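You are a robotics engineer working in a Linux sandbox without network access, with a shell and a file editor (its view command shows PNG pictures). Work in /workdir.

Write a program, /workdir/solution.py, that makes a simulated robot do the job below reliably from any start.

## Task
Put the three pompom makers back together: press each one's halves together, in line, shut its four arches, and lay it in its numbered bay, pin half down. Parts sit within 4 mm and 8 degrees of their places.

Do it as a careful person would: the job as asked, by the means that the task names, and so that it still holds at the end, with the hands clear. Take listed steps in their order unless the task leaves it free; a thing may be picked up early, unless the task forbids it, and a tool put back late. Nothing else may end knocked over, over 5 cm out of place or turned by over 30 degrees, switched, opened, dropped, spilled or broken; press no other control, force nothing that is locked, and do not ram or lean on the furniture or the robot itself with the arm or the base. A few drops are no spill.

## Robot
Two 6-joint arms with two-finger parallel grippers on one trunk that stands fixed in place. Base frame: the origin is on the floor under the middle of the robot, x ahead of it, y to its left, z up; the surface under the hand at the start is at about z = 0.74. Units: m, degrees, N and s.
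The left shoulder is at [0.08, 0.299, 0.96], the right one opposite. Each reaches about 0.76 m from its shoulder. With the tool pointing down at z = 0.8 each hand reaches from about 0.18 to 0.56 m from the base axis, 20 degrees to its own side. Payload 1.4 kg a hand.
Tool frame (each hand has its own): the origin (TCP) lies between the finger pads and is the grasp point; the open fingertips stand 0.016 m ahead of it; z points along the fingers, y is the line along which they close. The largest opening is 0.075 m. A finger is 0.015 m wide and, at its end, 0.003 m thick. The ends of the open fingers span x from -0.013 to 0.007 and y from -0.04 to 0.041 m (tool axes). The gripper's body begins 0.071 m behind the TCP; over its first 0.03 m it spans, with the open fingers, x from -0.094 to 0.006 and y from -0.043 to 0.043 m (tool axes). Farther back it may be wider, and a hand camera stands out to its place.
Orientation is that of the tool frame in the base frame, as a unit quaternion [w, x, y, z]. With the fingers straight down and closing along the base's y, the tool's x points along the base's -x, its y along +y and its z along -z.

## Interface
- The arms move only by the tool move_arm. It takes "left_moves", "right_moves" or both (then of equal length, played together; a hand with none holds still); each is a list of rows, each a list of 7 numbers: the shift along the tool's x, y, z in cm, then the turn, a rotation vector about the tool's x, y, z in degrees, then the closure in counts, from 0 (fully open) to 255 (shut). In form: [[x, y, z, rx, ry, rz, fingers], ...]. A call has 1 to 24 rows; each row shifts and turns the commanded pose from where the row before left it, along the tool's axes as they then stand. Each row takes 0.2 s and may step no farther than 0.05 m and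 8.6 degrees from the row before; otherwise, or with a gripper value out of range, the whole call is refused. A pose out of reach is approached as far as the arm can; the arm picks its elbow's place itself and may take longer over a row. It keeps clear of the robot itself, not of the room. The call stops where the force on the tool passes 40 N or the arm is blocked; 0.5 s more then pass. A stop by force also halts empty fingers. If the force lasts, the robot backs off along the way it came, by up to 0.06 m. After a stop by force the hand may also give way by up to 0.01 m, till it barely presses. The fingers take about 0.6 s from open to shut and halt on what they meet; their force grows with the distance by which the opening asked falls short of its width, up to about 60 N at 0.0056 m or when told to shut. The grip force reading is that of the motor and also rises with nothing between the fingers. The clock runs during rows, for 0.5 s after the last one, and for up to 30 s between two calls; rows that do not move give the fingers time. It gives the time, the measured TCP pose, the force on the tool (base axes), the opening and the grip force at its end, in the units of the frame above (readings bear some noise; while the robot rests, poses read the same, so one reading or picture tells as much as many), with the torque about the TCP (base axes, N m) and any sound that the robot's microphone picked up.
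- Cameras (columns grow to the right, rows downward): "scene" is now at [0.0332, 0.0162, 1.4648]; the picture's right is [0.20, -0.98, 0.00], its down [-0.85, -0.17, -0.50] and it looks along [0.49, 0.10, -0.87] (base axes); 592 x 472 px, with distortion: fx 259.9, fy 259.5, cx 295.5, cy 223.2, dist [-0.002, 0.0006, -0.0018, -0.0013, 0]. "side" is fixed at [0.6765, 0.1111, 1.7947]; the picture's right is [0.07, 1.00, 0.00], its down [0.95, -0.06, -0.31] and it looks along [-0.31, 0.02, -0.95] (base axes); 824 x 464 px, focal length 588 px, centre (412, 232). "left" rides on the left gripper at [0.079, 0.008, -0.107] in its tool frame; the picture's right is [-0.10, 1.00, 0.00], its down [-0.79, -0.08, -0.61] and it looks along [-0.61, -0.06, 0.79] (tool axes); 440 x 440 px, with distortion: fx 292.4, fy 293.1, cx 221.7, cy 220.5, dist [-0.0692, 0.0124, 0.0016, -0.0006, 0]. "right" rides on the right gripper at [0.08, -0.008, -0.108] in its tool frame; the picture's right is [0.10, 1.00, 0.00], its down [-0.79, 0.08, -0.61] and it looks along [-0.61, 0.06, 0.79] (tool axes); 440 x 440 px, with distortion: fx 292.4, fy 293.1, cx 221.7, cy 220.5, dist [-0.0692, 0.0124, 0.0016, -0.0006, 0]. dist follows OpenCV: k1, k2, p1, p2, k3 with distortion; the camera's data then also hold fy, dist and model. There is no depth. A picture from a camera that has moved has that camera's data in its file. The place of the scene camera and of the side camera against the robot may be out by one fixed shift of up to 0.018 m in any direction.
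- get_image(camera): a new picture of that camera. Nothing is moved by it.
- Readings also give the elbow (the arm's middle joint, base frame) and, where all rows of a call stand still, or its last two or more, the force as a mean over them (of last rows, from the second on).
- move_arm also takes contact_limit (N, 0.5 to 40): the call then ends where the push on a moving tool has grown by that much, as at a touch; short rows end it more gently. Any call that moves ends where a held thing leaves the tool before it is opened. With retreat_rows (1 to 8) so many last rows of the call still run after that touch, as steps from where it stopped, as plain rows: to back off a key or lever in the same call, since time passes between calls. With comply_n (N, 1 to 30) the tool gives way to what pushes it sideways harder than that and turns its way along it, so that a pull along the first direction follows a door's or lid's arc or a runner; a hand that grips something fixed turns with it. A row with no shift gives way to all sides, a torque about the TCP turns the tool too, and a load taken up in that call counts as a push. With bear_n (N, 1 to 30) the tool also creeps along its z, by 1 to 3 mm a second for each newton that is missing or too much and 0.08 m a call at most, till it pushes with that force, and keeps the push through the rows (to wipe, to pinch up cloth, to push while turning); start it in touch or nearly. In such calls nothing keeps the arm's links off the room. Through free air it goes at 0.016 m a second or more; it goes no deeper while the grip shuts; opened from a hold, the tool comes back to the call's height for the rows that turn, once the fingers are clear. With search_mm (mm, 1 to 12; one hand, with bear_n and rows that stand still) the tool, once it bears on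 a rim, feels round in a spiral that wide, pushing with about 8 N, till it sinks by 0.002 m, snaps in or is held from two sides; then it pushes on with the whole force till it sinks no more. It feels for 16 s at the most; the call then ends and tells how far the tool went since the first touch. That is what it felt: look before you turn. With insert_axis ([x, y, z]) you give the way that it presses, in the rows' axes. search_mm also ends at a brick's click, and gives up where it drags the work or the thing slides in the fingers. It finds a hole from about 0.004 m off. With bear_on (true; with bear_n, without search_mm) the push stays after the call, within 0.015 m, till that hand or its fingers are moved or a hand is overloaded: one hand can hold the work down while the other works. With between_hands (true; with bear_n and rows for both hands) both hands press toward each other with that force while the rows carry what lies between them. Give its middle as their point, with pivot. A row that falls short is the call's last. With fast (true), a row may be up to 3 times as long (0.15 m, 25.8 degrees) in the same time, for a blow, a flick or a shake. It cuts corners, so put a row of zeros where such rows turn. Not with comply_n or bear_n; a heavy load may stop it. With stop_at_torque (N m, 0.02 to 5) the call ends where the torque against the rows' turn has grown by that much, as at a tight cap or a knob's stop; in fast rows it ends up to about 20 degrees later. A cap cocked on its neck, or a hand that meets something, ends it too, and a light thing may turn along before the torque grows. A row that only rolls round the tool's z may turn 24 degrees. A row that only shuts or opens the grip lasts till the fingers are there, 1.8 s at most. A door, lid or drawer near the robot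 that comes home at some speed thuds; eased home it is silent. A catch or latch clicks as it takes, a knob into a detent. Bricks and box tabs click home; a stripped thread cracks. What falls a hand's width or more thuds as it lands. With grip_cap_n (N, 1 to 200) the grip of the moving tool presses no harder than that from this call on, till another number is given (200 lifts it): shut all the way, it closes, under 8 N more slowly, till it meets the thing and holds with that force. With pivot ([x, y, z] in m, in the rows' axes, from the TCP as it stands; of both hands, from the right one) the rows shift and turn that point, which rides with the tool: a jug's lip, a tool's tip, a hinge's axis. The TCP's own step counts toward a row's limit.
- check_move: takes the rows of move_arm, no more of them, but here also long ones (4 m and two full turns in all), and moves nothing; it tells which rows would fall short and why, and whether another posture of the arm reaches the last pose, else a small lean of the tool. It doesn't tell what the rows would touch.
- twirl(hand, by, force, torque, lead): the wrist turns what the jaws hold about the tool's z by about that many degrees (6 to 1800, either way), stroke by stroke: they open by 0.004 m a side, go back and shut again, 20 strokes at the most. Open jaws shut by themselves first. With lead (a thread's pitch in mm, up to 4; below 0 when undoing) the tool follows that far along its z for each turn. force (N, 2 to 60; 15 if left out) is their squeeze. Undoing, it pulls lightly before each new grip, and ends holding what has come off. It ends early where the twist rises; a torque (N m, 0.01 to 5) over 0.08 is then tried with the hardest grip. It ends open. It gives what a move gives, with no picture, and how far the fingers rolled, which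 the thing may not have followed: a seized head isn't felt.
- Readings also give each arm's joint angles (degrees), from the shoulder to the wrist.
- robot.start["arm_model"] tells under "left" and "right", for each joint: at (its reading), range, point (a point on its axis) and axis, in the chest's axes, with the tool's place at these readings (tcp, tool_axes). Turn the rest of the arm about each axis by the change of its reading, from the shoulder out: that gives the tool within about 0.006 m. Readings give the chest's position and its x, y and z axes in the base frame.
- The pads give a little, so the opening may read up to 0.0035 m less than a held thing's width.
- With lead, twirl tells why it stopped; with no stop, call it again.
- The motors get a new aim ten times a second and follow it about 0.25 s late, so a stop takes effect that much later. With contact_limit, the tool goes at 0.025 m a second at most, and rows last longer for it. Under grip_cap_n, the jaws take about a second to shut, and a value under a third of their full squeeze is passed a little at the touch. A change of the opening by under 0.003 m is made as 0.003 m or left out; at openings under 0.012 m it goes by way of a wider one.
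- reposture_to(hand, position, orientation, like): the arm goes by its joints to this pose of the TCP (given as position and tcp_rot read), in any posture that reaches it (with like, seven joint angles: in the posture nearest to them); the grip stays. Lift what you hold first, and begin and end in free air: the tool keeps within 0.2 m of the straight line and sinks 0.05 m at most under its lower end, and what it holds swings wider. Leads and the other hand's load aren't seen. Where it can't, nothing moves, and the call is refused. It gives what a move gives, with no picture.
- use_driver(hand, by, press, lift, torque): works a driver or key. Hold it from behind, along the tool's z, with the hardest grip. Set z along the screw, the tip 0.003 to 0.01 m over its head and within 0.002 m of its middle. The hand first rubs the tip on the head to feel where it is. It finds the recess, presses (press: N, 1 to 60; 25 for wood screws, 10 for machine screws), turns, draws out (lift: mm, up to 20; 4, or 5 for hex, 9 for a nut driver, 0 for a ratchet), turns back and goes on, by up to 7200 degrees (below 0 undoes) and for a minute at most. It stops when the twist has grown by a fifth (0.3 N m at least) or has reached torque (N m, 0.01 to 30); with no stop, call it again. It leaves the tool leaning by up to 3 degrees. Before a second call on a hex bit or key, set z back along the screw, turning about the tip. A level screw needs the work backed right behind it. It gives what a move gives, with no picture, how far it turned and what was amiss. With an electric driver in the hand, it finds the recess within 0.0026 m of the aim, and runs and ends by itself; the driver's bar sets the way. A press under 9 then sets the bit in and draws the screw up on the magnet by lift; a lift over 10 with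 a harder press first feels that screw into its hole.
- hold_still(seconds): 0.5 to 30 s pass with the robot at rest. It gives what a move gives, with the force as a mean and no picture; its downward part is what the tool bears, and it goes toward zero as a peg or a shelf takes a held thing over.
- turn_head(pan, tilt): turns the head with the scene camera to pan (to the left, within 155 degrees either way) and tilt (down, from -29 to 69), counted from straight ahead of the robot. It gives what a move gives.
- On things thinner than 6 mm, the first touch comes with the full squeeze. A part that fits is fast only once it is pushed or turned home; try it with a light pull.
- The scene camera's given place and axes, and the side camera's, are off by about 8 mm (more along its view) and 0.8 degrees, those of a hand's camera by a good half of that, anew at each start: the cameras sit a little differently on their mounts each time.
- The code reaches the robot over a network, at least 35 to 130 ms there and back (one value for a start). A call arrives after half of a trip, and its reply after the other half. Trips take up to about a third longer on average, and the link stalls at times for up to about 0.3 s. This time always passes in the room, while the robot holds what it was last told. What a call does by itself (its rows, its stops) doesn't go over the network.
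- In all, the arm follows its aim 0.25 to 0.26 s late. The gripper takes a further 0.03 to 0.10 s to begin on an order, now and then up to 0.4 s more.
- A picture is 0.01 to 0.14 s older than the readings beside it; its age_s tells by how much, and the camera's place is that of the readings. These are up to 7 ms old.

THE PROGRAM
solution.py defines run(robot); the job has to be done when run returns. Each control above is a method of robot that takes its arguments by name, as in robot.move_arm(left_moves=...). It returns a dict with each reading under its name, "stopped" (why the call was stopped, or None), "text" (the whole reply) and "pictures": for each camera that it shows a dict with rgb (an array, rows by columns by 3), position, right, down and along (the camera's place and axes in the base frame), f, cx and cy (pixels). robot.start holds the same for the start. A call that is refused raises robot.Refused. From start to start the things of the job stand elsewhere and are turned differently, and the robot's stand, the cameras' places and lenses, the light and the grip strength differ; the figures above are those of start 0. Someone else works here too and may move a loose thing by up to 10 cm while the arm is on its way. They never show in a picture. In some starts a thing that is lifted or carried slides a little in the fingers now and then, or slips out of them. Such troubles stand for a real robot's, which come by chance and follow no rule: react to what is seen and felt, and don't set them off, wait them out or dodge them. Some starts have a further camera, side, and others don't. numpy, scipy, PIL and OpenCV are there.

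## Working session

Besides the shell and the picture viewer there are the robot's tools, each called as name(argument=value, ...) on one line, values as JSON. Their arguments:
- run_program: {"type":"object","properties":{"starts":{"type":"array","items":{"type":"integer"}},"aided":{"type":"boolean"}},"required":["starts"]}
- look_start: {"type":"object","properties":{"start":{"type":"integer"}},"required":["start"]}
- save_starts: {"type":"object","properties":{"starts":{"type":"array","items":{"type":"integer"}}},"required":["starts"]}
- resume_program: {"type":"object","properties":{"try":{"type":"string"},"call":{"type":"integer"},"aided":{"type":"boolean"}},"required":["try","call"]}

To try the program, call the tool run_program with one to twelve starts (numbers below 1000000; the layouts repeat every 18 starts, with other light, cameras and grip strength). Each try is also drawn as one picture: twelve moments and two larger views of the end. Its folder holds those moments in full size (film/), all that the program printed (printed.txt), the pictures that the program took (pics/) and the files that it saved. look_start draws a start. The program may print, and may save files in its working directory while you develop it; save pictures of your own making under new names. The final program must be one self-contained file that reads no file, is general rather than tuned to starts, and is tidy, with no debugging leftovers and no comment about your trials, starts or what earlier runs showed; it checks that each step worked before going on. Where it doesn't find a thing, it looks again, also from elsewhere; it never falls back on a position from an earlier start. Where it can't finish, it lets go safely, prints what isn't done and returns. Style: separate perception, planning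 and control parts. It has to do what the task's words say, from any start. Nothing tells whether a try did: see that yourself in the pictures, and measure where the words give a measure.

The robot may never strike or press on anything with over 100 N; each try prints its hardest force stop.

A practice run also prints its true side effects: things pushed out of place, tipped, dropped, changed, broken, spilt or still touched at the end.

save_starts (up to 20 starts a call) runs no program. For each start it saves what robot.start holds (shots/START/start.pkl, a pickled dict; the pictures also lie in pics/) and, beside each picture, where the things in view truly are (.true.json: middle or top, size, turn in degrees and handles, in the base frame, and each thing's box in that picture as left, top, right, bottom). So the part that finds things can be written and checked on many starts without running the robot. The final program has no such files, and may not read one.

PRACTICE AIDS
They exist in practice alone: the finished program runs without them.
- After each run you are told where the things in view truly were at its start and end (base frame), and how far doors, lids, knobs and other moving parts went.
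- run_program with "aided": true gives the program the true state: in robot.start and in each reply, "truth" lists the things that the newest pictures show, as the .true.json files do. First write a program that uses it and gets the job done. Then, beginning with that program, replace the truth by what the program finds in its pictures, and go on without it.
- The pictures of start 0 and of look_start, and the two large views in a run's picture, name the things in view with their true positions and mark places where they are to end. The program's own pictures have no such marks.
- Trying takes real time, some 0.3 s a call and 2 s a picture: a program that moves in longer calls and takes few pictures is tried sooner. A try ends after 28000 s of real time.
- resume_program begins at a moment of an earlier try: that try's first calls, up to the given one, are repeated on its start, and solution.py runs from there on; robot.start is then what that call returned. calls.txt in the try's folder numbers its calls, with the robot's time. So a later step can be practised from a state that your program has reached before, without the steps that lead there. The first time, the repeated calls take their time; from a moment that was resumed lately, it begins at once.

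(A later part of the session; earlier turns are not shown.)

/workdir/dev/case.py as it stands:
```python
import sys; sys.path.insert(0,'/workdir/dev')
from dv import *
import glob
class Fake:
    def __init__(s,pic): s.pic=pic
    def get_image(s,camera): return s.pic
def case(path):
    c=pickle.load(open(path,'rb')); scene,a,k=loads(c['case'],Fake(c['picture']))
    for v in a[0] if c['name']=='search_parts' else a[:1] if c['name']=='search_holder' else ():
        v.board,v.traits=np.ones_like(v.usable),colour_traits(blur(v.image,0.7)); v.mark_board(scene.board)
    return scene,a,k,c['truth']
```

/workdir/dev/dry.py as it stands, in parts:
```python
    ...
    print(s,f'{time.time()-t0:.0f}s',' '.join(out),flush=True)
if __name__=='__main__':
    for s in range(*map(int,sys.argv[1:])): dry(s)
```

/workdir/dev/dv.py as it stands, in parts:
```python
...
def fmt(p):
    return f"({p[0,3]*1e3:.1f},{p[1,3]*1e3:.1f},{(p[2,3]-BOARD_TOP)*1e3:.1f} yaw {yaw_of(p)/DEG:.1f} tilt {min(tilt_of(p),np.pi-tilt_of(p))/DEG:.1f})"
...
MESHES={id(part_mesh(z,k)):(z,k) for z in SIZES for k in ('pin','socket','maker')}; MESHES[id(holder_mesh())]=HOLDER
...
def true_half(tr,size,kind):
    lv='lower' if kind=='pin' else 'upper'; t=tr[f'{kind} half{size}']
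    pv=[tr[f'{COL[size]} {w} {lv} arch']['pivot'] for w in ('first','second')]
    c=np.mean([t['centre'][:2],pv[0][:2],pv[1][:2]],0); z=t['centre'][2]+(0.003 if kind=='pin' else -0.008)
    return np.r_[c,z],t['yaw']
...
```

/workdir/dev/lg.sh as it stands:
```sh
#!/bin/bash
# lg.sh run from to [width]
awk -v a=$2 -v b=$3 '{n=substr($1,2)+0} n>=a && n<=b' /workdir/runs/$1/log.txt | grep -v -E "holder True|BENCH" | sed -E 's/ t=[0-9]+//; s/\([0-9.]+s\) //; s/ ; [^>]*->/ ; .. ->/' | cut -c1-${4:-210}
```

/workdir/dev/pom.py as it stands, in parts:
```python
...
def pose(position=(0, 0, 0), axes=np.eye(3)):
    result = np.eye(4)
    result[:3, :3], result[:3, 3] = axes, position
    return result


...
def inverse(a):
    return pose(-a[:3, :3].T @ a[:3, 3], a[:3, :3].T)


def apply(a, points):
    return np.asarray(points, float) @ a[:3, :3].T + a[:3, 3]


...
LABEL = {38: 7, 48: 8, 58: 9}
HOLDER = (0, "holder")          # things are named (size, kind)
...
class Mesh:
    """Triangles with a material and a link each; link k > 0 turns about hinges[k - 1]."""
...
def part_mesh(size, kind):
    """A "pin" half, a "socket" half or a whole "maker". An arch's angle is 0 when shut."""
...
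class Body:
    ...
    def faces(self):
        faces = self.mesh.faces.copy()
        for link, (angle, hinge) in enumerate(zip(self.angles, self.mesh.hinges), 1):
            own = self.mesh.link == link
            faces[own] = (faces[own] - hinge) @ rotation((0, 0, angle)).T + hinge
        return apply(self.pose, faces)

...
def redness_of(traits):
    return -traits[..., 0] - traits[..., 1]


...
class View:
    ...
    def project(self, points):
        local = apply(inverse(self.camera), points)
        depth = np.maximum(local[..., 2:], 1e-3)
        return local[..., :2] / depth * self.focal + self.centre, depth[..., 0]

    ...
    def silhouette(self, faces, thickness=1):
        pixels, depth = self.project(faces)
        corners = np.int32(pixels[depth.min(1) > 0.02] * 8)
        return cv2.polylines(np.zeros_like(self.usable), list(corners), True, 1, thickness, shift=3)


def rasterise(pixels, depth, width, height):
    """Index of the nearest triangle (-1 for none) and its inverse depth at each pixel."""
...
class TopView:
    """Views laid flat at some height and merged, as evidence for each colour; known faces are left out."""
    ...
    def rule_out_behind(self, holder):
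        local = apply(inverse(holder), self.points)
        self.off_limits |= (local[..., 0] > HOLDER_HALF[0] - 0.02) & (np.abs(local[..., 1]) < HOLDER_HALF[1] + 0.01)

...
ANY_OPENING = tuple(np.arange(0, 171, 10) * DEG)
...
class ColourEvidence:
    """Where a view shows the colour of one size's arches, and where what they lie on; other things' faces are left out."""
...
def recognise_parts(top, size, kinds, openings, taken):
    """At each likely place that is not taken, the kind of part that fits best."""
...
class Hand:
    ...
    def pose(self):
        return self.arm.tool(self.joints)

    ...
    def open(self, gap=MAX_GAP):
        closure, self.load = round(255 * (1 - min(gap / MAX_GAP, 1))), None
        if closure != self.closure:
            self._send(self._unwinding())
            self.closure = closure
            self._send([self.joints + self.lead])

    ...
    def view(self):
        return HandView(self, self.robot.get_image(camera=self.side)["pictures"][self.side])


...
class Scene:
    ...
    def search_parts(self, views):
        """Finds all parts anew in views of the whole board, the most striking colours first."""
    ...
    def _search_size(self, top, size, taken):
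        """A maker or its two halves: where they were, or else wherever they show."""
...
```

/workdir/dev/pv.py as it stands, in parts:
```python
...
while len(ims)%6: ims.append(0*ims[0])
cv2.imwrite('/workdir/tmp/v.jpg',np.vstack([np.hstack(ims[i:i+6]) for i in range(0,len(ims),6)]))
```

run_program(starts=[108,167,136,132,139,174], aided=true)

```text
start 108: the program ran to its end; ended at 592 s after 275 calls; force stops 0; side effects: none; picture: runs/041_start108/film.png
truly, at the start (base frame, m): pin half middle [0.386, 0.203, 0.762], turned 8.0 degrees; pin half middle [0.441, 0.498, 0.762], turned -133.0 degrees; pin half middle [0.45, 0.344, 0.762], turned -1.0 degrees; socket half middle [0.346, -0.232, 0.757], turned 98.0 degrees; socket half middle [0.332, 0.008, 0.757], turned -83.0 degrees; socket half middle [0.477, -0.17, 0.757], turned -42.0 degrees; teal second upper arch middle [0.322, 0.073, 0.754], turned to 170.0 degrees (shut 0.0, open 180.0); teal first upper arch middle [0.341, -0.057, 0.754], turned to 168.0 degrees (shut 0.0, open 180.0); work board middle [0.436, 0.07, 0.744], turned -90.0 degrees; white first upper arch middle [0.339, -0.177, 0.754], turned to 166.0 degrees (shut 0.0, open 180.0); blue second upper arch middle [0.419, -0.121, 0.754], turned to 169.0 degrees (shut 0.0, open 180.0); white second lower arch middle [0.331, 0.195, 0.76], turned to 168.0 degrees (shut 0.0, open 180.0); teal first lower arch middle [0.398, 0.449, 0.76], turned to 170.0 degrees (shut 0.0, open 180.0); blue second lower arch middle [0.374, 0.342, 0.761], turned to 170.0 degrees (shut 0.0, open 180.0); maker holder middle [0.53, 0.067, 0.759], turned -90.0 degrees; white first lower arch middle [0.44, 0.212, 0.76], turned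 to 172.0 degrees (shut 0.0, open 180.0)
truly, at the end (base frame, m): pin half middle [0.36, 0.278, 0.762], turned 149.0 degrees; pin half middle [0.354, 0.041, 0.762], turned -85.0 degrees; pin half middle [0.45, 0.344, 0.762], turned -1.0 degrees; socket half middle [0.482, -0.469, 0.748], turned 99.0 degrees; socket half middle [0.354, 0.041, 0.774], turned -85.0 degrees; socket half middle [0.477, -0.17, 0.757], turned -42.0 degrees; white first lower arch middle [0.312, 0.304, 0.76], turned to 172.3 degrees (shut 0.0, open 180.0); blue second lower arch middle [0.374, 0.342, 0.761], turned to 170.0 degrees (shut 0.0, open 180.0); white first upper arch middle [0.474, -0.415, 0.745], turned to 166.3 degrees (shut 0.0, open 180.0); pompom kit box middle [0.344, -0.709, 0.758], turned 3.0 degrees; white second upper arch middle [0.491, -0.523, 0.745], turned to 171.0 degrees (shut 0.0, open 180.0); white second lower arch middle [0.407, 0.25, 0.76], turned to 168.1 degrees (shut 0.0, open 180.0); blue first lower arch middle [0.526, 0.344, 0.761], turned to 168.0 degrees (shut 0.0, open 180.0); teal second upper arch middle [0.346, 0.106, 0.771], turned to 170.0 degrees (shut 0.0, open 180.0); teal second lower arch middle [0.347, 0.106, 0.76], turned to 169.0 degrees (shut 0.0, open 180.0); blue second upper arch middle [0.419, -0.121, 0.754], turned to 169.0 degrees (shut 0.0, open 180.0)
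truly, parts that move: teal second upper arch turns from 0 (shut) to 180 (open) degrees: 170 at the start, 170 to 170 on the way, 170 at the end; teal first upper arch turns from 0 (shut) to 180 (open) degrees: 168 at the start, 168 to 168.1 on the way, 168.1 at the end; white first upper arch turns from 0 (shut) to 180 (open) degrees: 166 at the start, 166 to 166.3 on the way, 166.3 at the end; blue second upper arch turns from 0 (shut) to 180 (open) degrees: 169 at the start, 169 to 169 on the way, 169 at the end; white second lower arch turns from 0 (shut) to 180 (open) degrees: 168 at the start, 168 to 168.1 on the way, 168.1 at the end; teal first lower arch turns from 0 (shut) to 180 (open) degrees: 170 at the start, 170 to 170 on the way, 170 at the end; blue second lower arch turns from 0 (shut) to 180 (open) degrees: 170 at the start, 170 to 170 on the way, 170 at the end; white first lower arch turns from 0 (shut) to 180 (open) degrees: 172 at the start, 172 to 172.3 on the way, 172.3 at the end
#136 Looking again, because the 38 mm socket half is not where it was.
#160 Looking again, because the 38 mm socket half is not where it was.
#182 Looking again, because the 38 mm socket half is not where it was.
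cpu 131 s, 275 calls

start 167: the program ran to its end; ended at 278 s after 149 calls; force stops 0; side effects: none; picture: runs/041_start167/film.png
truly, at the start (base frame, m): pin half middle [0.283, 0.133, 0.762], turned 125.0 degrees; pin half middle [0.38, 0.453, 0.762], turned 154.0 degrees; pin half middle [0.416, 0.329, 0.762], turned -16.0 degrees; socket half middle [0.444, -0.372, 0.757], turned 157.0 degrees; socket half middle [0.405, -0.15, 0.757], turned -10.0 degrees; socket half middle [0.34, -0.259, 0.757], turned 177.0 degrees; white first lower arch middle [0.25, 0.177, 0.76], turned to 172.0 degrees (shut 0.0, open 180.0); blue second lower arch middle [0.342, 0.347, 0.761], turned to 170.0 degrees (shut 0.0, open 180.0); white first upper arch middle [0.394, -0.35, 0.754], turned to 166.0 degrees (shut 0.0, open 180.0); white second lower arch middle [0.315, 0.088, 0.76], turned to 168.0 degrees (shut 0.0, open 180.0); blue first upper arch middle [0.264, -0.258, 0.754], turned to 170.0 degrees (shut 0.0, open 180.0); blue first lower arch middle [0.489, 0.31, 0.761], turned to 168.0 degrees (shut 0.0, open 180.0); blue second upper arch middle [0.416, -0.261, 0.754], turned to 169.0 degrees (shut 0.0, open 180.0); white second upper arch middle [0.495, -0.392, 0.754], turned to 171.0 degrees (shut 0.0, open 180.0); teal second lower arch middle [0.439, 0.426, 0.76], turned to 169.0 degrees (shut 0.0, open 180.0); teal first lower arch middle [0.32, 0.48, 0.76], turned to 170.0 degrees (shut 0.0, open 180.0)
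truly, at the end (base frame, m): pin half middle [0.331, 0.087, 0.762], turned 95.0 degrees; pin half middle [0.38, 0.453, 0.762], turned 154.0 degrees; pin half middle [0.416, 0.329, 0.762], turned -16.0 degrees; socket half middle [0.331, 0.087, 0.774], turned -84.0 degrees; socket half middle [0.405, -0.15, 0.757], turned -10.0 degrees; socket half middle [0.34, -0.259, 0.757], turned 177.0 degrees; teal first lower arch middle [0.32, 0.48, 0.76], turned to 170.0 degrees (shut 0.0, open 180.0); blue second lower arch middle [0.342, 0.347, 0.761], turned to 170.0 degrees (shut 0.0, open 180.0); teal second lower arch middle [0.439, 0.426, 0.76], turned to 169.0 degrees (shut 0.0, open 180.0); blue first upper arch middle [0.264, -0.258, 0.754], turned to 170.0 degrees (shut 0.0, open 180.0); blue second upper arch middle [0.416, -0.261, 0.754], turned to 169.0 degrees (shut 0.0, open 180.0); blue first lower arch middle [0.489, 0.31, 0.761], turned to 168.0 degrees (shut 0.0, open 180.0); pompom kit box middle [0.294, -0.759, 0.758], turned 3.0 degrees; white second upper arch middle [0.324, 0.141, 0.771], turned to 171.6 degrees (shut 0.0, open 180.0); white first lower arch middle [0.324, 0.141, 0.76], turned to 172.0 degrees (shut 0.0, open 180.0); teal second upper arch middle [0.34, -0.141, 0.754], turned to 170.0 degrees (shut 0.0, open 180.0)
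truly, parts that move: white first lower arch turns from 0 (shut) to 180 (open) degrees: 172 at the start, 172 to 172 on the way, 172 at the end; blue second lower arch turns from 0 (shut) to 180 (open) degrees: 170 at the start, 170 to 170 on the way, 170 at the end; white first upper arch turns from 0 (shut) to 180 (open) degrees: 166 at the start, 166 to 166 on the way, 166 at the end; white second lower arch turns from 0 (shut) to 180 (open) degrees: 168 at the start, 166.2 to 168 on the way, 166.3 at the end; blue first upper arch turns from 0 (shut) to 180 (open) degrees: 170 at the start, 170 to 170 on the way, 170 at the end; blue first lower arch turns from 0 (shut) to 180 (open) degrees: 168 at the start, 168 to 168 on the way, 168 at the end; blue second upper arch turns from 0 (shut) to 180 (open) degrees: 169 at the start, 169 to 169 on the way, 169 at the end; white second upper arch turns from 0 (shut) to 180 (open) degrees: 171 at the start, 171 to 171.6 on the way, 171.6 at the end
cpu 53 s, 149 calls

start 136: the program ran to its end; ended at 294 s after 150 calls; force stops 0; side effects: none; picture: runs/041_start136/film.png
truly, at the start (base frame, m): pin half middle [0.429, 0.128, 0.762], turned -1.0 degrees; pin half middle [0.43, 0.361, 0.762], turned 11.0 degrees; pin half middle [0.489, 0.221, 0.762], turned 136.0 degrees; socket half middle [0.354, -0.38, 0.757], turned 165.0 degrees; socket half middle [0.324, -0.039, 0.757], turned 57.0 degrees; socket half middle [0.421, -0.288, 0.757], turned 4.0 degrees; white first upper arch middle [0.301, -0.365, 0.754], turned to 166.0 degrees (shut 0.0, open 180.0); white second upper arch middle [0.408, -0.393, 0.754], turned to 171.0 degrees (shut 0.0, open 180.0); blue second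 upper arch middle [0.346, -0.296, 0.754], turned to 169.0 degrees (shut 0.0, open 180.0); teal second lower arch middle [0.366, 0.347, 0.76], turned to 169.0 degrees (shut 0.0, open 180.0); blue first upper arch middle [0.496, -0.28, 0.754], turned to 170.0 degrees (shut 0.0, open 180.0); teal first lower arch middle [0.494, 0.376, 0.76], turned to 170.0 degrees (shut 0.0, open 180.0); teal second upper arch middle [0.29, -0.095, 0.754], turned to 170.0 degrees (shut 0.0, open 180.0); blue first lower arch middle [0.433, 0.272, 0.761], turned to 168.0 degrees (shut 0.0, open 180.0); pompom kit box middle [0.344, -0.809, 0.758], turned 3.0 degrees
truly, at the end (base frame, m): pin half middle [0.38, -0.147, 0.762], turned -69.0 degrees; pin half middle [0.43, 0.361, 0.762], turned 11.0 degrees; pin half middle [0.489, 0.221, 0.762], turned 136.0 degrees; socket half middle [0.38, -0.147, 0.774], turned -69.0 degrees; socket half middle [0.324, -0.039, 0.757], turned 57.0 degrees; socket half middle [0.421, -0.288, 0.757], turned 4.0 degrees; teal second lower arch middle [0.366, 0.347, 0.76], turned to 169.0 degrees (shut 0.0, open 180.0); blue second upper arch middle [0.346, -0.296, 0.754], turned to 169.0 degrees (shut 0.0, open 180.0); teal first lower arch middle [0.494, 0.376, 0.76], turned to 170.0 degrees (shut 0.0, open 180.0); blue first lower arch middle [0.433, 0.272, 0.761], turned to 168.0 degrees (shut 0.0, open 180.0); white first upper arch middle [0.399, -0.198, 0.771], turned to 166.0 degrees (shut 0.0, open 180.0); white first lower arch middle [0.401, -0.198, 0.76], turned to 171.8 degrees (shut 0.0, open 180.0); blue first upper arch middle [0.496, -0.28, 0.754], turned to 170.0 degrees (shut 0.0, open 180.0); teal second upper arch middle [0.29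, -0.095, 0.754], turned to 170.0 degrees (shut 0.0, open 180.0); pompom kit box middle [0.344, -0.809, 0.758], turned 3.0 degrees; white second upper arch middle [0.359, -0.096, 0.771], turned to 171.0 degrees (shut 0.0, open 180.0)
truly, parts that move: white first upper arch turns from 0 (shut) to 180 (open) degrees: 166 at the start, 166 to 166 on the way, 166 at the end; white second upper arch turns from 0 (shut) to 180 (open) degrees: 171 at the start, 171 to 171 on the way, 171 at the end; blue second upper arch turns from 0 (shut) to 180 (open) degrees: 169 at the start, 169 to 169 on the way, 169 at the end; teal second lower arch turns from 0 (shut) to 180 (open) degrees: 169 at the start, 169 to 169 on the way, 169 at the end; blue first upper arch turns from 0 (shut) to 180 (open) degrees: 170 at the start, 170 to 170 on the way, 170 at the end; teal first lower arch turns from 0 (shut) to 180 (open) degrees: 170 at the start, 170 to 170 on the way, 170 at the end; teal second upper arch turns from 0 (shut) to 180 (open) degrees: 170 at the start, 170 to 170 on the way, 170 at the end; blue first lower arch turns from 0 (shut) to 180 (open) degrees: 168 at the start, 168 to 168 on the way, 168 at the end
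cpu 70 s, 150 calls

start 132: the program ran to its end; ended at 313 s after 179 calls; force stops 0; side effects: none; picture: runs/041_start132/film.png
truly, at the start (base frame, m): pin half middle [0.388, 0.07, 0.762], turned -18.0 degrees; pin half middle [0.361, 0.354, 0.762], turned -88.0 degrees; pin half middle [0.502, 0.24, 0.762], turned 97.0 degrees; socket half middle [0.348, -0.473, 0.757], turned -79.0 degrees; socket half middle [0.475, -0.245, 0.757], turned -14.0 degrees; socket half middle [0.505, -0.338, 0.757], turned -6.0 degrees; white second lower arch middle [0.336, 0.087, 0.76], turned to 168.0 degrees (shut 0.0, open 180.0); white second upper arch middle [0.336, -0.419, 0.754], turned to 171.0 degrees (shut 0.0, open 180.0); white first upper arch middle [0.358, -0.527, 0.754], turned to 166.0 degrees (shut 0.0, open 180.0); white first lower arch middle [0.441, 0.055, 0.76], turned to 172.0 degrees (shut 0.0, open 180.0); teal first lower arch middle [0.365, 0.289, 0.76], turned to 170.0 degrees (shut 0.0, open 180.0); blue second lower arch middle [0.514, 0.165, 0.761], turned to 170.0 degrees (shut 0.0, open 180.0); blue second upper arch middle [0.429, -0.332, 0.754], turned to 169.0 degrees (shut 0.0, open 180.0); work board middle [0.436, -0.08, 0.744], turned -90.0 degrees; blue first lower arch middle [0.491, 0.315, 0.761], turned to 168.0 degrees (shut 0.0, open 180.0); teal second upper arch middle [0.411, -0.231, 0.754], turned to 170.0 degrees (shut 0.0, open 180.0)
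truly, at the end (base frame, m): pin half middle [0.363, 0.005, 0.762], turned 110.0 degrees; pin half middle [0.361, 0.354, 0.762], turned -88.0 degrees; pin half middle [0.502, 0.24, 0.762], turned 97.0 degrees; socket half middle [0.363, 0.005, 0.774], turned -70.0 degrees; socket half middle [0.475, -0.245, 0.757], turned -14.0 degrees; socket half middle [0.505, -0.338, 0.757], turned -6.0 degrees; teal second lower arch middle [0.357, 0.419, 0.76], turned to 169.0 degrees (shut 0.0, open 180.0); teal first lower arch middle [0.365, 0.289, 0.76], turned to 170.0 degrees (shut 0.0, open 180.0); blue second upper arch middle [0.429, -0.332, 0.754], turned to 169.0 degrees (shut 0.0, open 180.0); teal second upper arch middle [0.411, -0.231, 0.754], turned to 170.0 degrees (shut 0.0, open 180.0); blue first lower arch middle [0.491, 0.315, 0.761], turned to 168.0 degrees (shut 0.0, open 180.0); teal first upper arch middle [0.539, -0.259, 0.754], turned to 168.0 degrees (shut 0.0, open 180.0); blue first upper arch middle [0.581, -0.343, 0.754], turned to 170.0 degrees (shut 0.0, open 180.0)
truly, parts that move: white second lower arch turns from 0 (shut) to 180 (open) degrees: 168 at the start, 168 to 168 on the way, 168 at the end; white second upper arch turns from 0 (shut) to 180 (open) degrees: 171 at the start, 171 to 171.7 on the way, 171.7 at the end; white first upper arch turns from 0 (shut) to 180 (open) degrees: 166 at the start, 166 to 166 on the way, 166 at the end; white first lower arch turns from 0 (shut) to 180 (open) degrees: 172 at the start, 172 to 172.1 on the way, 172.1 at the end; teal first lower arch turns from 0 (shut) to 180 (open) degrees: 170 at the start, 170 to 170 on the way, 170 at the end; blue second lower arch turns from 0 (shut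) to 180 (open) degrees: 170 at the start, 170 to 170 on the way, 170 at the end; blue second upper arch turns from 0 (shut) to 180 (open) degrees: 169 at the start, 169 to 169 on the way, 169 at the end; blue first lower arch turns from 0 (shut) to 180 (open) degrees: 168 at the start, 168 to 168 on the way, 168 at the end
cpu 58 s, 179 calls

start 139: the program ran to its end; ended at 323 s after 177 calls; force stops 0; side effects: none; picture: runs/041_start139/film.png
truly, at the start (base frame, m): pin half middle [0.395, 0.044, 0.762], turned 73.0 degrees; pin half middle [0.462, 0.344, 0.762], turned -24.0 degrees; pin half middle [0.535, 0.219, 0.762], turned -171.0 degrees; socket half middle [0.402, -0.489, 0.757], turned -144.0 degrees; socket half middle [0.438, -0.133, 0.757], turned -73.0 degrees; socket half middle [0.516, -0.415, 0.757], turned -57.0 degrees; white first lower arch middle [0.409, 0.097, 0.76], turned to 172.0 degrees (shut 0.0, open 180.0); white first upper arch middle [0.357, -0.521, 0.754], turned to 166.0 degrees (shut 0.0, open 180.0); white second lower arch middle [0.379, -0.009, 0.76], turned to 168.0 degrees (shut 0.0, open 180.0); blue first lower arch middle [0.46, 0.206, 0.761], turned to 168.0 degrees (shut 0.0, open 180.0); white second upper arch middle [0.446, -0.456, 0.754], turned to 171.0 degrees (shut 0.0, open 180.0); blue second upper arch middle [0.472, -0.353, 0.754], turned to 169.0 degrees (shut 0.0, open 180.0); teal second upper arch middle [0.417, -0.071, 0.754], turned to 170.0 degrees (shut 0.0, open 180.0); teal second lower arch middle [0.401, 0.369, 0.76], turned to 169.0 degrees (shut 0.0, open 180.0); teal first lower arch middle [0.523, 0.32, 0.76], turned to 170.0 degrees (shut 0.0, open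 180.0); work board middle [0.486, -0.08, 0.744], turned -90.0 degrees
truly, at the end (base frame, m): pin half middle [0.395, 0.044, 0.762], turned 74.0 degrees; pin half middle [0.382, -0.172, 0.762], turned -55.0 degrees; pin half middle [0.535, 0.219, 0.762], turned -171.0 degrees; socket half middle [0.402, -0.489, 0.757], turned -144.0 degrees; socket half middle [0.382, -0.172, 0.774], turned 125.0 degrees; socket half middle [0.516, -0.415, 0.757], turned -57.0 degrees; white first upper arch middle [0.357, -0.521, 0.754], turned to 166.0 degrees (shut 0.0, open 180.0); white second upper arch middle [0.446, -0.456, 0.754], turned to 171.0 degrees (shut 0.0, open 180.0); blue second upper arch middle [0.472, -0.353, 0.754], turned to 169.0 degrees (shut 0.0, open 180.0); teal second upper arch middle [0.42, -0.226, 0.771], turned to 166.4 degrees (shut 0.0, open 180.0); teal first lower arch middle [0.421, -0.224, 0.76], turned to 170.0 degrees (shut 0.0, open 180.0); blue first upper arch middle [0.56, -0.477, 0.754], turned to 170.0 degrees (shut 0.0, open 180.0); blue first lower arch middle [0.46, 0.206, 0.761], turned to 168.0 degrees (shut 0.0, open 180.0); teal first upper arch middle [0.344, -0.119, 0.771], turned to 166.7 degrees (shut 0.0, open 180.0); teal second lower arch middle [0.343, -0.12, 0.76], turned to 169.1 degrees (shut 0.0, open 180.0); white first lower arch middle [0.409, 0.097, 0.76], turned to 172.0 degrees (shut 0.0, open 180.0)
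truly, parts that move: white first lower arch turns from 0 (shut) to 180 (open) degrees: 172 at the start, 172 to 172 on the way, 172 at the end; white first upper arch turns from 0 (shut) to 180 (open) degrees: 166 at the start, 166 to 166 on the way, 166 at the end; white second lower arch turns from 0 (shut) to 180 (open) degrees: 168 at the start, 168 to 168 on the way, 168 at the end; blue first lower arch turns from 0 (shut) to 180 (open) degrees: 168 at the start, 168 to 168 on the way, 168 at the end; white second upper arch turns from 0 (shut) to 180 (open) degrees: 171 at the start, 171 to 171 on the way, 171 at the end; blue second upper arch turns from 0 (shut) to 180 (open) degrees: 169 at the start, 169 to 169 on the way, 169 at the end; teal second upper arch turns from 0 (shut) to 180 (open) degrees: 170 at the start, 166.4 to 170.1 on the way, 166.4 at the end; teal second lower arch turns from 0 (shut) to 180 (open) degrees: 169 at the start, 169 to 169.1 on the way, 169.1 at the end
cpu 58 s, 177 calls

start 174: the program ran to its end; ended at 492 s after 235 calls; force stops 0; side effects: none; picture: runs/041_start174/film.png
truly, at the start (base frame, m): pin half middle [0.465, 0.092, 0.762], turned -120.0 degrees; pin half middle [0.559, 0.473, 0.76], turned 35.0 degrees; pin half middle [0.481, 0.273, 0.762], turned -120.0 degrees; socket half middle [0.486, -0.415, 0.757], turned 22.0 degrees; socket half middle [0.464, -0.343, 0.757], turned -179.0 degrees; socket half middle [0.611, -0.244, 0.757], turned 19.0 degrees; white second upper arch middle [0.436, -0.437, 0.754], turned to 171.0 degrees (shut 0.0, open 180.0); teal first upper arch middle [0.399, -0.345, 0.754], turned to 168.0 degrees (shut 0.0, open 180.0); teal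 second lower arch middle [0.506, 0.434, 0.765], turned to 169.0 degrees (shut 0.0, open 180.0); blue second lower arch middle [0.516, 0.34, 0.761], turned to 170.0 degrees (shut 0.0, open 180.0); blue first lower arch middle [0.444, 0.207, 0.761], turned to 168.0 degrees (shut 0.0, open 180.0); white first upper arch middle [0.538, -0.395, 0.754], turned to 166.0 degrees (shut 0.0, open 180.0); teal second upper arch middle [0.529, -0.339, 0.754], turned to 170.0 degrees (shut 0.0, open 180.0); teal first lower arch middle [0.611, 0.511, 0.751], turned to 170.0 degrees (shut 0.0, open 180.0); blue second upper arch middle [0.54, -0.27, 0.754], turned to 169.0 degrees (shut 0.0, open 180.0); pompom kit box middle [0.444, -0.759, 0.758], turned 3.0 degrees
truly, at the end (base frame, m): pin half middle [0.446, -0.038, 0.762], turned 125.0 degrees; pin half middle [0.641, 0.523, 0.753], turned 34.0 degrees; pin half middle [0.481, 0.273, 0.762], turned -120.0 degrees; socket half middle [0.446, -0.038, 0.774], turned -54.0 degrees; socket half middle [0.464, -0.343, 0.757], turned -179.0 degrees; socket half middle [0.611, -0.244, 0.757], turned 19.0 degrees; teal first upper arch middle [0.399, -0.345, 0.754], turned to 168.0 degrees (shut 0.0, open 180.0); blue second lower arch middle [0.516, 0.34, 0.761], turned to 170.0 degrees (shut 0.0, open 180.0); teal second upper arch middle [0.529, -0.339, 0.754], turned to 170.0 degrees (shut 0.0, open 180.0); blue first lower arch middle [0.444, 0.207, 0.761], turned to 168.0 degrees (shut 0.0, open 180.0); teal second lower arch middle [0.587, 0.485, 0.751], turned to 168.9 degrees (shut 0.0, open 180.0); blue second upper arch middle [0.54, -0.27, 0.754], turned to 169.0 degrees (shut 0.0, open 180.0); pompom kit box middle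 [0.444, -0.759, 0.758], turned 3.0 degrees
truly, parts that move: white second upper arch turns from 0 (shut) to 180 (open) degrees: 171 at the start, 171 to 171 on the way, 171 at the end; teal first upper arch turns from 0 (shut) to 180 (open) degrees: 168 at the start, 168 to 168 on the way, 168 at the end; teal second lower arch turns from 0 (shut) to 180 (open) degrees: 169 at the start, 168.9 to 169 on the way, 168.9 at the end; blue second lower arch turns from 0 (shut) to 180 (open) degrees: 170 at the start, 170 to 170 on the way, 170 at the end; blue first lower arch turns from 0 (shut) to 180 (open) degrees: 168 at the start, 168 to 168 on the way, 168 at the end; white first upper arch turns from 0 (shut) to 180 (open) degrees: 166 at the start, 166 to 166.2 on the way, 166.2 at the end; teal second upper arch turns from 0 (shut) to 180 (open) degrees: 170 at the start, 170 to 170 on the way, 170 at the end; teal first lower arch turns from 0 (shut) to 180 (open) degrees: 170 at the start, 169.9 to 170 on the way, 169.9 at the end
#91 Looking again, because no way was found to carry the 38 mm socket half.
#111 Looking again, because no way was found to carry the 38 mm pin half.
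#146 Looking again, because the 38 mm pin half is not in the fingers as it should be.
cpu 131 s, 235 calls
```

```bash
cd /workdir; dev/lg.sh 041_start108 70 200 200 | grep -E "SURVEY|s38|!!!" | head -40; echo; dev/lg.sh 041_start174 70 235 200 | grep -E "SURVEY|s38|p38|p48|!!!" | head -50
```

```text
#88 SURVEY 29 fits [0.92, 0.95, 0.95, 0.89, 0.24, 0.25, 0.13, 0.15, 0.26, 0.3, 0.41, 0.4, 0.97, 0.68, 0.54, 0.64, 0.74, 0.0, 0.0, 0.3, 0.34, 0.84, 0.82, 0.78, 0.81, 0.79, 0.8, 0.84, 0.8]
#88     s38 (608.6,189.9,-11.6 yaw 97.0 tilt 2.5) [169.  -5.] lm1 chi 1.4/0.0 err [126.95 659.24  -2.57] -2 tt0
#133 ROUTE s38 left cost 18.2 pitch 40 head -165 False (608.6,189.9,-11.6 yaw 97.0 tilt 2.5) -> (330.0,-262.0,0.0 yaw 120.0 tilt 0.0)
#136  locate l s38 FAILED 0.00[22.9 -92.2 -55.6 | -5.8 4.8 -4.9] ; .. -> (608.6,189.9,-11.6 yaw 97.0 tilt 2.5) [169.  -5.] -- err [126.95 659.24  -2.57] -2 tt0
#136 !!! Looking again, because the 38 mm socket half is not where it was.
#156 SURVEY 36 fits [0.92, 0.95, 0.95, 0.9, 0.57, 0.59, 0.95, 0.95, 0.71, 0.77, 0.82, 0.81, 0.84, 0.79, 0.8, 0.79, 0.63, 0.77, 0.82, 0.78, 0.4, 0.92, 0.0, 0.0, 0.17, 0.12, 0.26, 0.24, 0.38, 0.35, 0.89
#156     s38 (602.2,250.0,7.2 yaw 91.5 tilt 1.2) [ -2. 169.] lm1 chi 1.0/0.0 err [120.51 719.3   16.16] -7 tt0
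#156 ROUTE s38 left cost 10.1 pitch 20 head 150 True (602.2,250.0,7.2 yaw 91.5 tilt 1.2) -> (341.6,69.9,13.7 yaw 109.8 tilt 0.0)
#160  locate l s38 FAILED 0.00[9.4 -0.1 -21.6 | -3.1 -5.8 11.3] ; .. -> (602.2,250.0,7.2 yaw 91.5 tilt 1.2) [ -2. 169.] -- err [120.51 719.3   16.16] -7 tt0
#160 !!! Looking again, because the 38 mm socket half is not where it was.
#179 SURVEY 26 fits [0.92, 0.95, 0.94, 0.9, 0.73, 0.75, 0.24, 0.25, 0.94, 0.94, 0.57, 0.72, 0.81, 0.8, 0.47, 0.41, 0.03, 0.19, 0.13, 0.09, 0.18, 0.2, 0.83, 0.58, 0.84, 0.35]
#179     s38 (621.6,185.5,-4.7 yaw 99.7 tilt 8.6) [169.  -4.] -- err [139.98 654.88   4.34] 1 tt0
#179 ROUTE s38 left cost 18.0 pitch 40 head -150 False (621.6,185.5,-4.7 yaw 99.7 tilt 8.6) -> (305.0,-292.0,0.0 yaw 90.0 tilt 0.0)
#182  locate l s38 FAILED 0.00[14.0 -23.8 -34.9 | -0.4 15.1 9.5] ; .. -> (621.6,185.5,-4.7 yaw 99.7 tilt 8.6) [169.  -4.] -- err [139.98 654.88   4.34] 1 tt0
#182 !!! Looking again, because the 38 mm socket half is not where it was.

#71  locate r s38 0.71[-1.4 -0.2 0.7 | -0.6 -0.1 -0.5] ; .. -> (579.4,-465.0,-7.3 yaw 9.7 tilt 1.1) [167. 171.] -- err [-2.9  -4.02  1.71] -0 tt0
#91 SURVEY 65 fits [0.93, 0.93, 0.87, 0.92, 0.72, 0.73, 0.31, 0.23, 0.39, 0.23, 0.24, 0.09, 0.81, 0.8, 0.84, 0.82, 0.77, 0.8, 0.32, 0.0, 0.62, 0.62, 0.0, 0.03, 0.64, 0.58, 0.81, 0.75, 0.45, 0.35, 0.83
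#91     p48 (548.4,473.1,16.6 yaw 34.9 tilt 10.1) [170. 169.] lm2 chi 12.4/0.3 err [-10.25   0.43   2.59] -0 tt10
#91     p38 (705.7,166.1,25.3 yaw 101.8 tilt 4.0) [140.  -4.] -- err [ 220.35 -368.57   18.26] 72 tt0
#91     s38 (705.7,166.1,25.3 yaw 101.8 tilt 4.0) [140.  -1.] -- err [123.35 627.1   34.26] -88 tt0
#91 !!! Looking again, because no way was found to carry the 38 mm socket half.
#111 SURVEY 46 fits [0.93, 0.93, 0.87, 0.92, 0.18, 0.21, 0.82, 0.78, 0.55, 0.54, 0.59, 0.67, 0.34, 0.58, 0.85, 0.88, 0.81, 0.81, 0.72, 0.71, 0.56, 0.53, 0.72, 0.71, 0.76, 0.81, 0.31, 0.01, 0.5, 0.51, 
#111     p48 (548.5,472.7,16.4 yaw 34.9 tilt 10.4) [170. 169.] lm3 chi 12.4/0.2 err [-10.2    0.07   2.36] -0 tt10
#111     p38 (707.7,155.3,16.8 yaw 95.7 tilt 3.1) [171.  -3.] lm1 chi 1.2/0.1 err [ 222.39 -379.32    9.79] 66 tt0
#111     s38 (566.7,-457.4,-5.5 yaw -173.8 tilt 5.1) [170. 157.] -- err [-15.64   3.57   3.49] -4 tt0
#111 !!! Looking again, because no way was found to carry the 38 mm pin half.
#131 SURVEY 27 fits [0.92, 0.93, 0.88, 0.9, 0.18, 0.15, 0.78, 0.79, 0.9, 0.38, 0.48, 0.76, 0.76, 0.18, 0.15, 0.45, 0.03, 0.56, 0.19, 0.75, 0.47, 0.43, 0.94, 0.65, 0.58, 0.72, 0.57]
#131     p48 (549.7,473.8,14.2 yaw 35.3 tilt 11.4) [170. 168.] lm4 chi 14.5/1.3 err [-9.01  1.09  0.18] 0 tt10
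#131     p38 (477.5,536.2,5.3 yaw 30.4 tilt 0.6) [168. 172.] lm1 chi 1.2/0.1 err [-7.85  1.49 -1.65] 0 tt0
#131     s38 (567.2,-455.4,-5.2 yaw -172.9 tilt 3.0) [171. 167.] -- err [-15.14   5.64   3.85] -3 tt0
#131 ROUTE p38 left cost 0.6 pitch 20 head 20 True (477.5,536.2,5.3 yaw 30.4 tilt 0.6) -> (425.5,-64.0,16.0 yaw -70.0 tilt 0.0)
#134  locate l p38 0.00[-58.3 -26.4 61.3 | -12.1 -7.8 -1.1] ; .. -> (475.2,536.2,11.7 yaw 30.8 tilt 0.6) [168. 171.] lm1 chi 1.2/0.1 err [-10.18   1.51   4.68] 1 tt0
#136  locate l p38 0.52[-3.6 5.8 4.3 | 2.9 -0.9 10.7] ; .. -> (477.1,537.3,10.5 yaw 30.5 tilt 0.5) [167. 172.] lm1 chi 1.2/0.1 err [-8.28  2.66  3.46] 0 tt0
#146  load l p38 FAILED 0.50[0.8 0.3 -0.2 | 1.6 -0.7 -0.1] ; 0.49[0.8 0.3 -0.2 | 1.6 -0.7 -0.1] gap 8.1 err [-8.7   2.04  3.85] 0 tt0
#146 !!! Looking again, because the 38 mm pin half is not in the fingers as it should be.
#173 SURVEY 92 fits [0.92, 0.93, 0.87, 0.91, 0.82, 0.91, 0.94, 0.79, 0.78, 0.35, 0.38, 0.74, 0.74, 0.43, 0.4, 0.75, 0.75, 0.63, 0.61, 0.6, 0.57, 0.76, 0.74, 0.81, 0.79, 0.23, 0.32, 0.65, 0.74, 0.71, 0
#173     p48 (548.5,473.2,15.1 yaw 35.2 tilt 11.0) [170. 168.] lm5 chi 14.1/1.3 err [-10.18   0.55   1.11] 0 tt10
#173     s38 (568.1,-458.6,-3.1 yaw -170.2 tilt 1.5) [170. 163.] -- err [-14.24   2.42   5.92] -0 tt0
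#173     p38 (480.1,538.1,3.0 yaw 30.9 tilt 0.4) [168. 172.] -- err [-5.9   1.13 -4.01] -0 tt0
#173 ROUTE p38 left cost 0.6 pitch 10 head -100 True (480.1,538.1,3.0 yaw 30.9 tilt 0.4) -> (438.0,-39.0,16.0 yaw -55.0 tilt 0.0)
#176  locate l p38 0.13[8.8 10.9 19.8 | -2.0 -2.2 -0.9] ; .. -> (477.7,536.9,10.1 yaw 30.8 tilt 0.2) [168. 172.] -- err [-8.31 -0.12  3.06] -0 tt0
#178  locate l p38 0.02[-12.2 -19.0 16.9 | 16.7 11.3 -5.4] ; .. -> (476.4,539.7,10.8 yaw 31.0 tilt 0.4) [168. 172.] -- err [-9.55  2.72  3.8 ] -0 tt0
#184  load l p38 0.91[-1.0 1.1 0.5 | 0.5 0.3 2.1] gap 8.1 err [-9.9   2.07  5.7 ] 0 tt1
#187  load l p38 0.92[-0.1 -0.0 0.3 | -0.2 -0.9 -0.1] gap 8.4 err [-5.94  0.61  0.55] -0 tt2
#194  locate l p38 0.96[0.5 0.2 0.9 | -0.5 1.3 -0.1] -> (441.3,-39.5,16.7 yaw -55.0 tilt 0.5) [168. 172.] lm1 chi 1.0/0.1 err [-3.4   1.81  0.7 ] 0 tt0
#194 ROUTE s38 right cost 1.8 pitch 20 head 165 True (568.1,-458.6,-3.1 yaw -170.2 tilt 1.5) -> (441.3,-39.5,16.7 yaw 125.0 tilt 0.0)
#198  locate r s38 0.73[8.7 -1.0 -4.3 | 1.8 -0.5 0.7] ; .. -> (576.8,-459.6,-7.4 yaw -169.5 tilt 0.6) [172. 163.] -- err [-5.56  1.41  1.65] 1 tt0
#200  locate r s38 0.68[0.1 -4.1 -0.9 | -1.9 -0.6 -1.0] ; .. -> (577.1,-463.7,-8.3 yaw -170.4 tilt 1.6) [174. 167.] -- err [-5.28 -2.71  0.69] -0 tt0
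#211  load r s38 0.73[3.0 0.0 -1.3 | -1.1 -1.3 0.9] ; 0.72[0.4 0.1 0.6 | -1.3 -0.4 0.3] ; 0.72[0.4 0.1 0.5 | -1.4 -0.4 0.3] gap 26.7 err [-2.62 -2.01  0.5 ] 1 tt1
#214  locate r p38 0.90[-1.7 -2.3 -2.3 | -0.7 0.1 -0.1] 0.71[0.0 1.5 0.8 | 1.2 -2.3 -1.0] -> (440.0,-41.7,15.7 yaw 124.9 tilt 0.6) [172. 168.] lm1 chi 0.9/0.0 err [-4.63 -0.37 -0.33] -0 tt0
```

```bash
cd /workdir; export OMP_NUM_THREADS=1; cat > dev/t19.py <<'E'
"""All candidate sightings of one size in a survey, with crops."""
import sys; sys.path.insert(0,'/workdir/dev')
from case import *
import pom
def crop(view,body,text):
    px,_=view.project(body.faces().reshape(-1,3)); c=(px.min(0)+px.max(0))/2; r=max(np.ptp(px,axis=0).max()/2+12,50)
    M=np.array([[150/r,0,150-c[0]*150/r],[0,150/r,150-c[1]*150/r]])
    im=cv2.warpAffine(view.image,M,(300,300),flags=cv2.INTER_CUBIC).clip(0,255); raw=im.copy()
    p,dep=view.project(body.faces()); p=p*150/r+M[:,2]; ids,_=rasterise(p,dep,300,300); L=np.r_[body.mesh.link+1,0][ids]
    e=(L!=np.roll(L,1,0))|(L!=np.roll(L,1,1)); im[e]=0.4*im[e]+0.6*np.array((255,255,0))
    b=cv2.warpAffine(view.board,M,(300,300))>0.5; im[(b!=np.roll(b,1,0))|(b!=np.roll(b,1,1))]=(255,0,0)
    out=np.uint8(np.vstack([raw,im]))[...,::-1].copy(); cv2.putText(out,text,(3,15),0,0.45,(0,0,255),1); return out
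if __name__=='__main__':
  ims=[]
  for path in sys.argv[1:]:
    scene,(views,),k,tr=case(path); S=[]
    _s=pom.sight
    def sight(top,name,*a,**k):
        s=_s(top,name,*a,**k)
        if s and name[0]==38: S.append(s); ims.append(crop(s.view,s.fit.body,f'{name[1]} {s.fit.agreement:.2f} {fmt(s.fit.body.pose)[:16]}'))
        return s
    pom.sight=sight; scene.search_parts(views); pom.sight=_s
    print(path,[(s.name[1],round(s.fit.agreement,2),fmt(s.fit.body.pose)) for s in S])
  ims=ims[:12]
  while len(ims)%6: ims.append(0*ims[0])
  cv2.imwrite('/workdir/tmp/v.jpg',np.vstack([np.hstack(ims[i:i+6]) for i in range(0,len(ims),6)]),[1,92])
E
python dev/t19.py runs/041_start108/c088_search_parts.pkl runs/041_start174/c091_search_parts.pkl
```

```text
runs/041_start108/c088_search_parts.pkl [('pin', 0.97, '(435.2,597.8,5.2 yaw 60.2 tilt 0.8)'), ('pin', 0.85, '(616.6,191.2,20.4 yaw 104.6 tilt 2.6)'), ('socket', 0.85, '(608.1,189.7,-12.2 yaw 95.6 tilt 2.1)'), ('socket', 0.82, '(474.4,-463.5,1.1 yaw 102.9 tilt 5.3)')]
runs/041_start174/c091_search_parts.pkl [('pin', 0.65, '(567.4,-461.4,14.7 yaw 8.1 tilt 2.3)'), ('socket', 0.84, '(567.8,-457.6,-5.8 yaw 7.3 tilt 3.9)'), ('maker', 0.88, '(705.7,166.0,25.6 yaw 101.9 tilt 4.1)')]
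```

View /workdir/tmp/v.jpg

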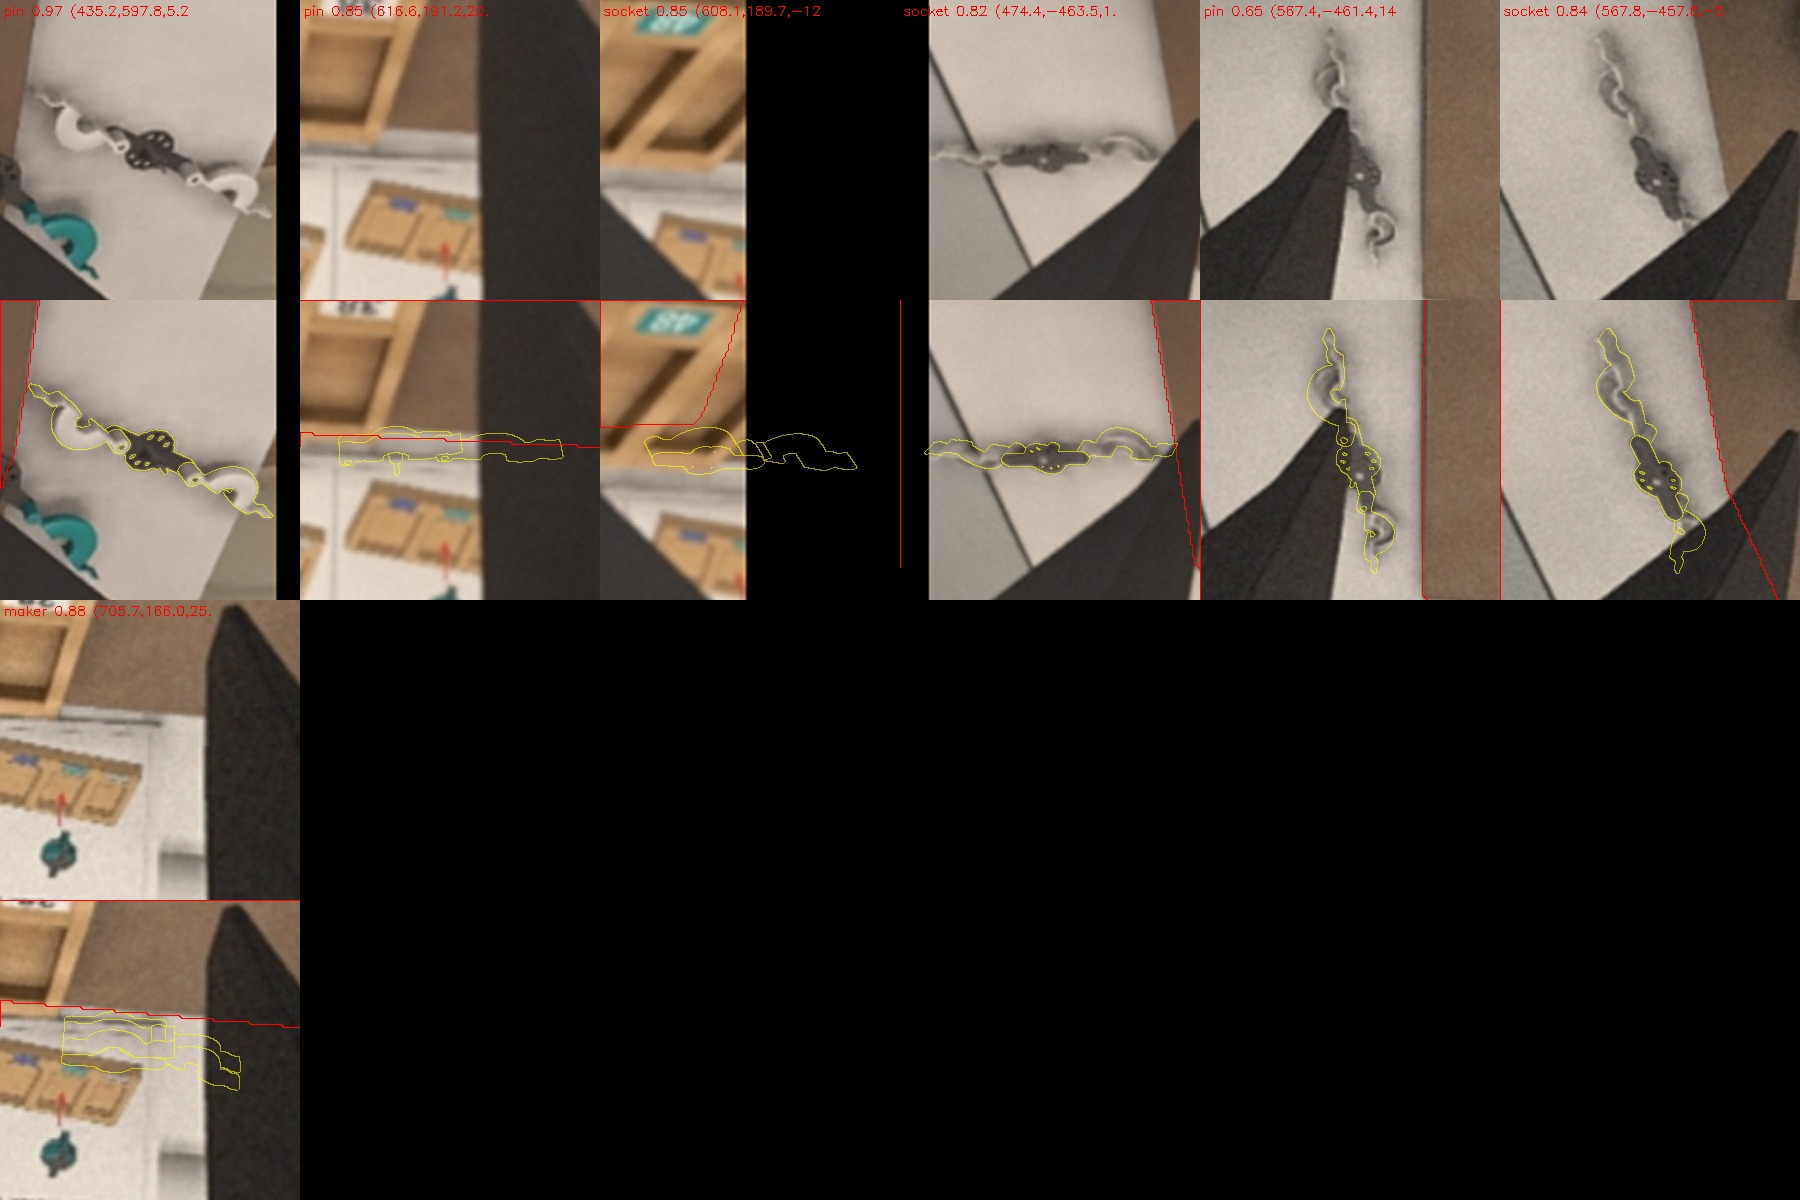

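```bash
cd /workdir; export OMP_NUM_THREADS=1; cat > dev/t20.py <<'E'
"""Features of true and false white sightings, searched from scratch."""
import sys; sys.path.insert(0,'/workdir/dev')
from case import *
import pom
k,m=int(sys.argv[1]),int(sys.argv[2]); out=[]
paths=sorted(glob.glob('/workdir/runs/041*/c*_search_parts.pkl'))
for d in sorted(glob.glob('/workdir/runs/03[3-8]*')):
    ps=sorted(glob.glob(d+'/c*_search_parts.pkl'))
    paths+=ps[:1]
    if 'start158' in d or 'start164' in d: paths+=ps[1:6]
t0=time.time()
for path in paths[k::m]:
    try: scene,(views,),_,tr=case(path)
    except Exception as e: print(path,e); continue
    if len(views)<4 or HOLDER not in scene.things: continue
    truth={}
    for kind in ('pin','socket'):
        try: truth[kind]=true_half(tr,38,kind)[0]
        except KeyError: pass
    _b=ColourEvidence.bears_out
    def bears(self,fit):
        ok=_b(self,fit)
        if fit.agreement>0.6 and fit.body.mesh in [part_mesh(38,kk) for kk in ('pin','socket','maker')]:
            v=self.view; faces,arches=fit.body.faces(),fit.body.mesh.link>0
            hub0=v.silhouette(faces[~arches]); hub=hub0*self.weight; rest0=v.silhouette(faces[arches])*(1-hub0); rest=rest0*self.weight
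            L=v.traits[...,2]; q=lambda w,p: float(np.percentile(L[w>0.5],p)) if (w>0.5).any() else np.nan
            kind=MESHES[id(fit.body.mesh)][1]; p=fit.body.pose[:3,3]
            out.append(dict(path=path[14:],kind=kind,a=fit.agreement,ok=ok,p=p,local=apply(inverse(scene.board),p),d={kk:np.linalg.norm((p-t)[:2]) for kk,t in truth.items()},
              grey=np.average(self.grey,weights=hub+1e-6),alike=np.average(self.alike,weights=rest+1e-6),hub=[q(hub,x) for x in (10,25,50)],rest=[q(rest,x) for x in (50,75,90)],
              red=np.average(redness_of(v.traits),weights=hub+1e-6),onb=np.average(v.board,weights=hub+1e-6),hubvis=hub.sum()/max(hub0.sum(),1),hubpx=hub.sum(),restpx=rest.sum(),angles=fit.body.angles,
              inview=float(((v.project(faces[:,0])[0]>0)&(v.project(faces[:,0])[0]<440)).all(1).mean())))
        return ok
    Mesh.__eq__=lambda a,b: a is b
    ColourEvidence.bears_out=bears
    holder=scene.things[HOLDER]; known=holder.faces()[np.isin(holder.mesh.material,list(LABEL.values()))]
    taken=[b for n,b in scene.things.items() if n!=HOLDER and n[0]!=38]
    if not taken:
        for z in (58,48):
            top=TopView(views,scene.board,0.012,known); f=scene._search_size(top,z,taken); taken+=[s.fit.body for s in f.values()]
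    known=np.concatenate([known,*(b.faces() for b in taken)])
    top=TopView(views,scene.board,0.012,known); top.rule_out_behind(holder.pose)
    list(recognise_parts(top,38,('maker','pin','socket'),ANY_OPENING,taken))
    ColourEvidence.bears_out=_b
    print(path,len(out),int(time.time()-t0),flush=True)
    pickle.dump(out,open(f'/workdir/tmp/t20_{k}.pkl','wb'))
E
(timeout 1500 python dev/t20.py 0 2 > tmp/t20_0.log 2>&1 &); (timeout 1500 python dev/t20.py 1 2 > tmp/t20_1.log 2>&1 &); sleep 400; tail -3 tmp/t20_?.log
```

```text
tail: option used in invalid context -- 3
```

```bash
cd /workdir; tail -n 3 tmp/t20_0.log tmp/t20_1.log; sleep 240;  tail -n 1 tmp/t20_0.log tmp/t20_1.log; pgrep -f t20.py | wc -l
```

```text
==> tmp/t20_0.log <==
/workdir/runs/037_start156/c023_search_parts.pkl 352 330
/workdir/runs/037_start158/c023_search_parts.pkl 390 356
/workdir/runs/037_start158/c132_search_parts.pkl 422 397

==> tmp/t20_1.log <==
/workdir/runs/037_start158/c112_search_parts.pkl 362 339
/workdir/runs/037_start158/c152_search_parts.pkl 391 375
/workdir/runs/037_start158/c311_search_parts.pkl 414 395
==> tmp/t20_0.log <==
/workdir/runs/038_start158/c552_search_parts.pkl 627 570

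==> tmp/t20_1.log <==
/workdir/runs/038_start158/c376_search_parts.pkl 554 519
0
```

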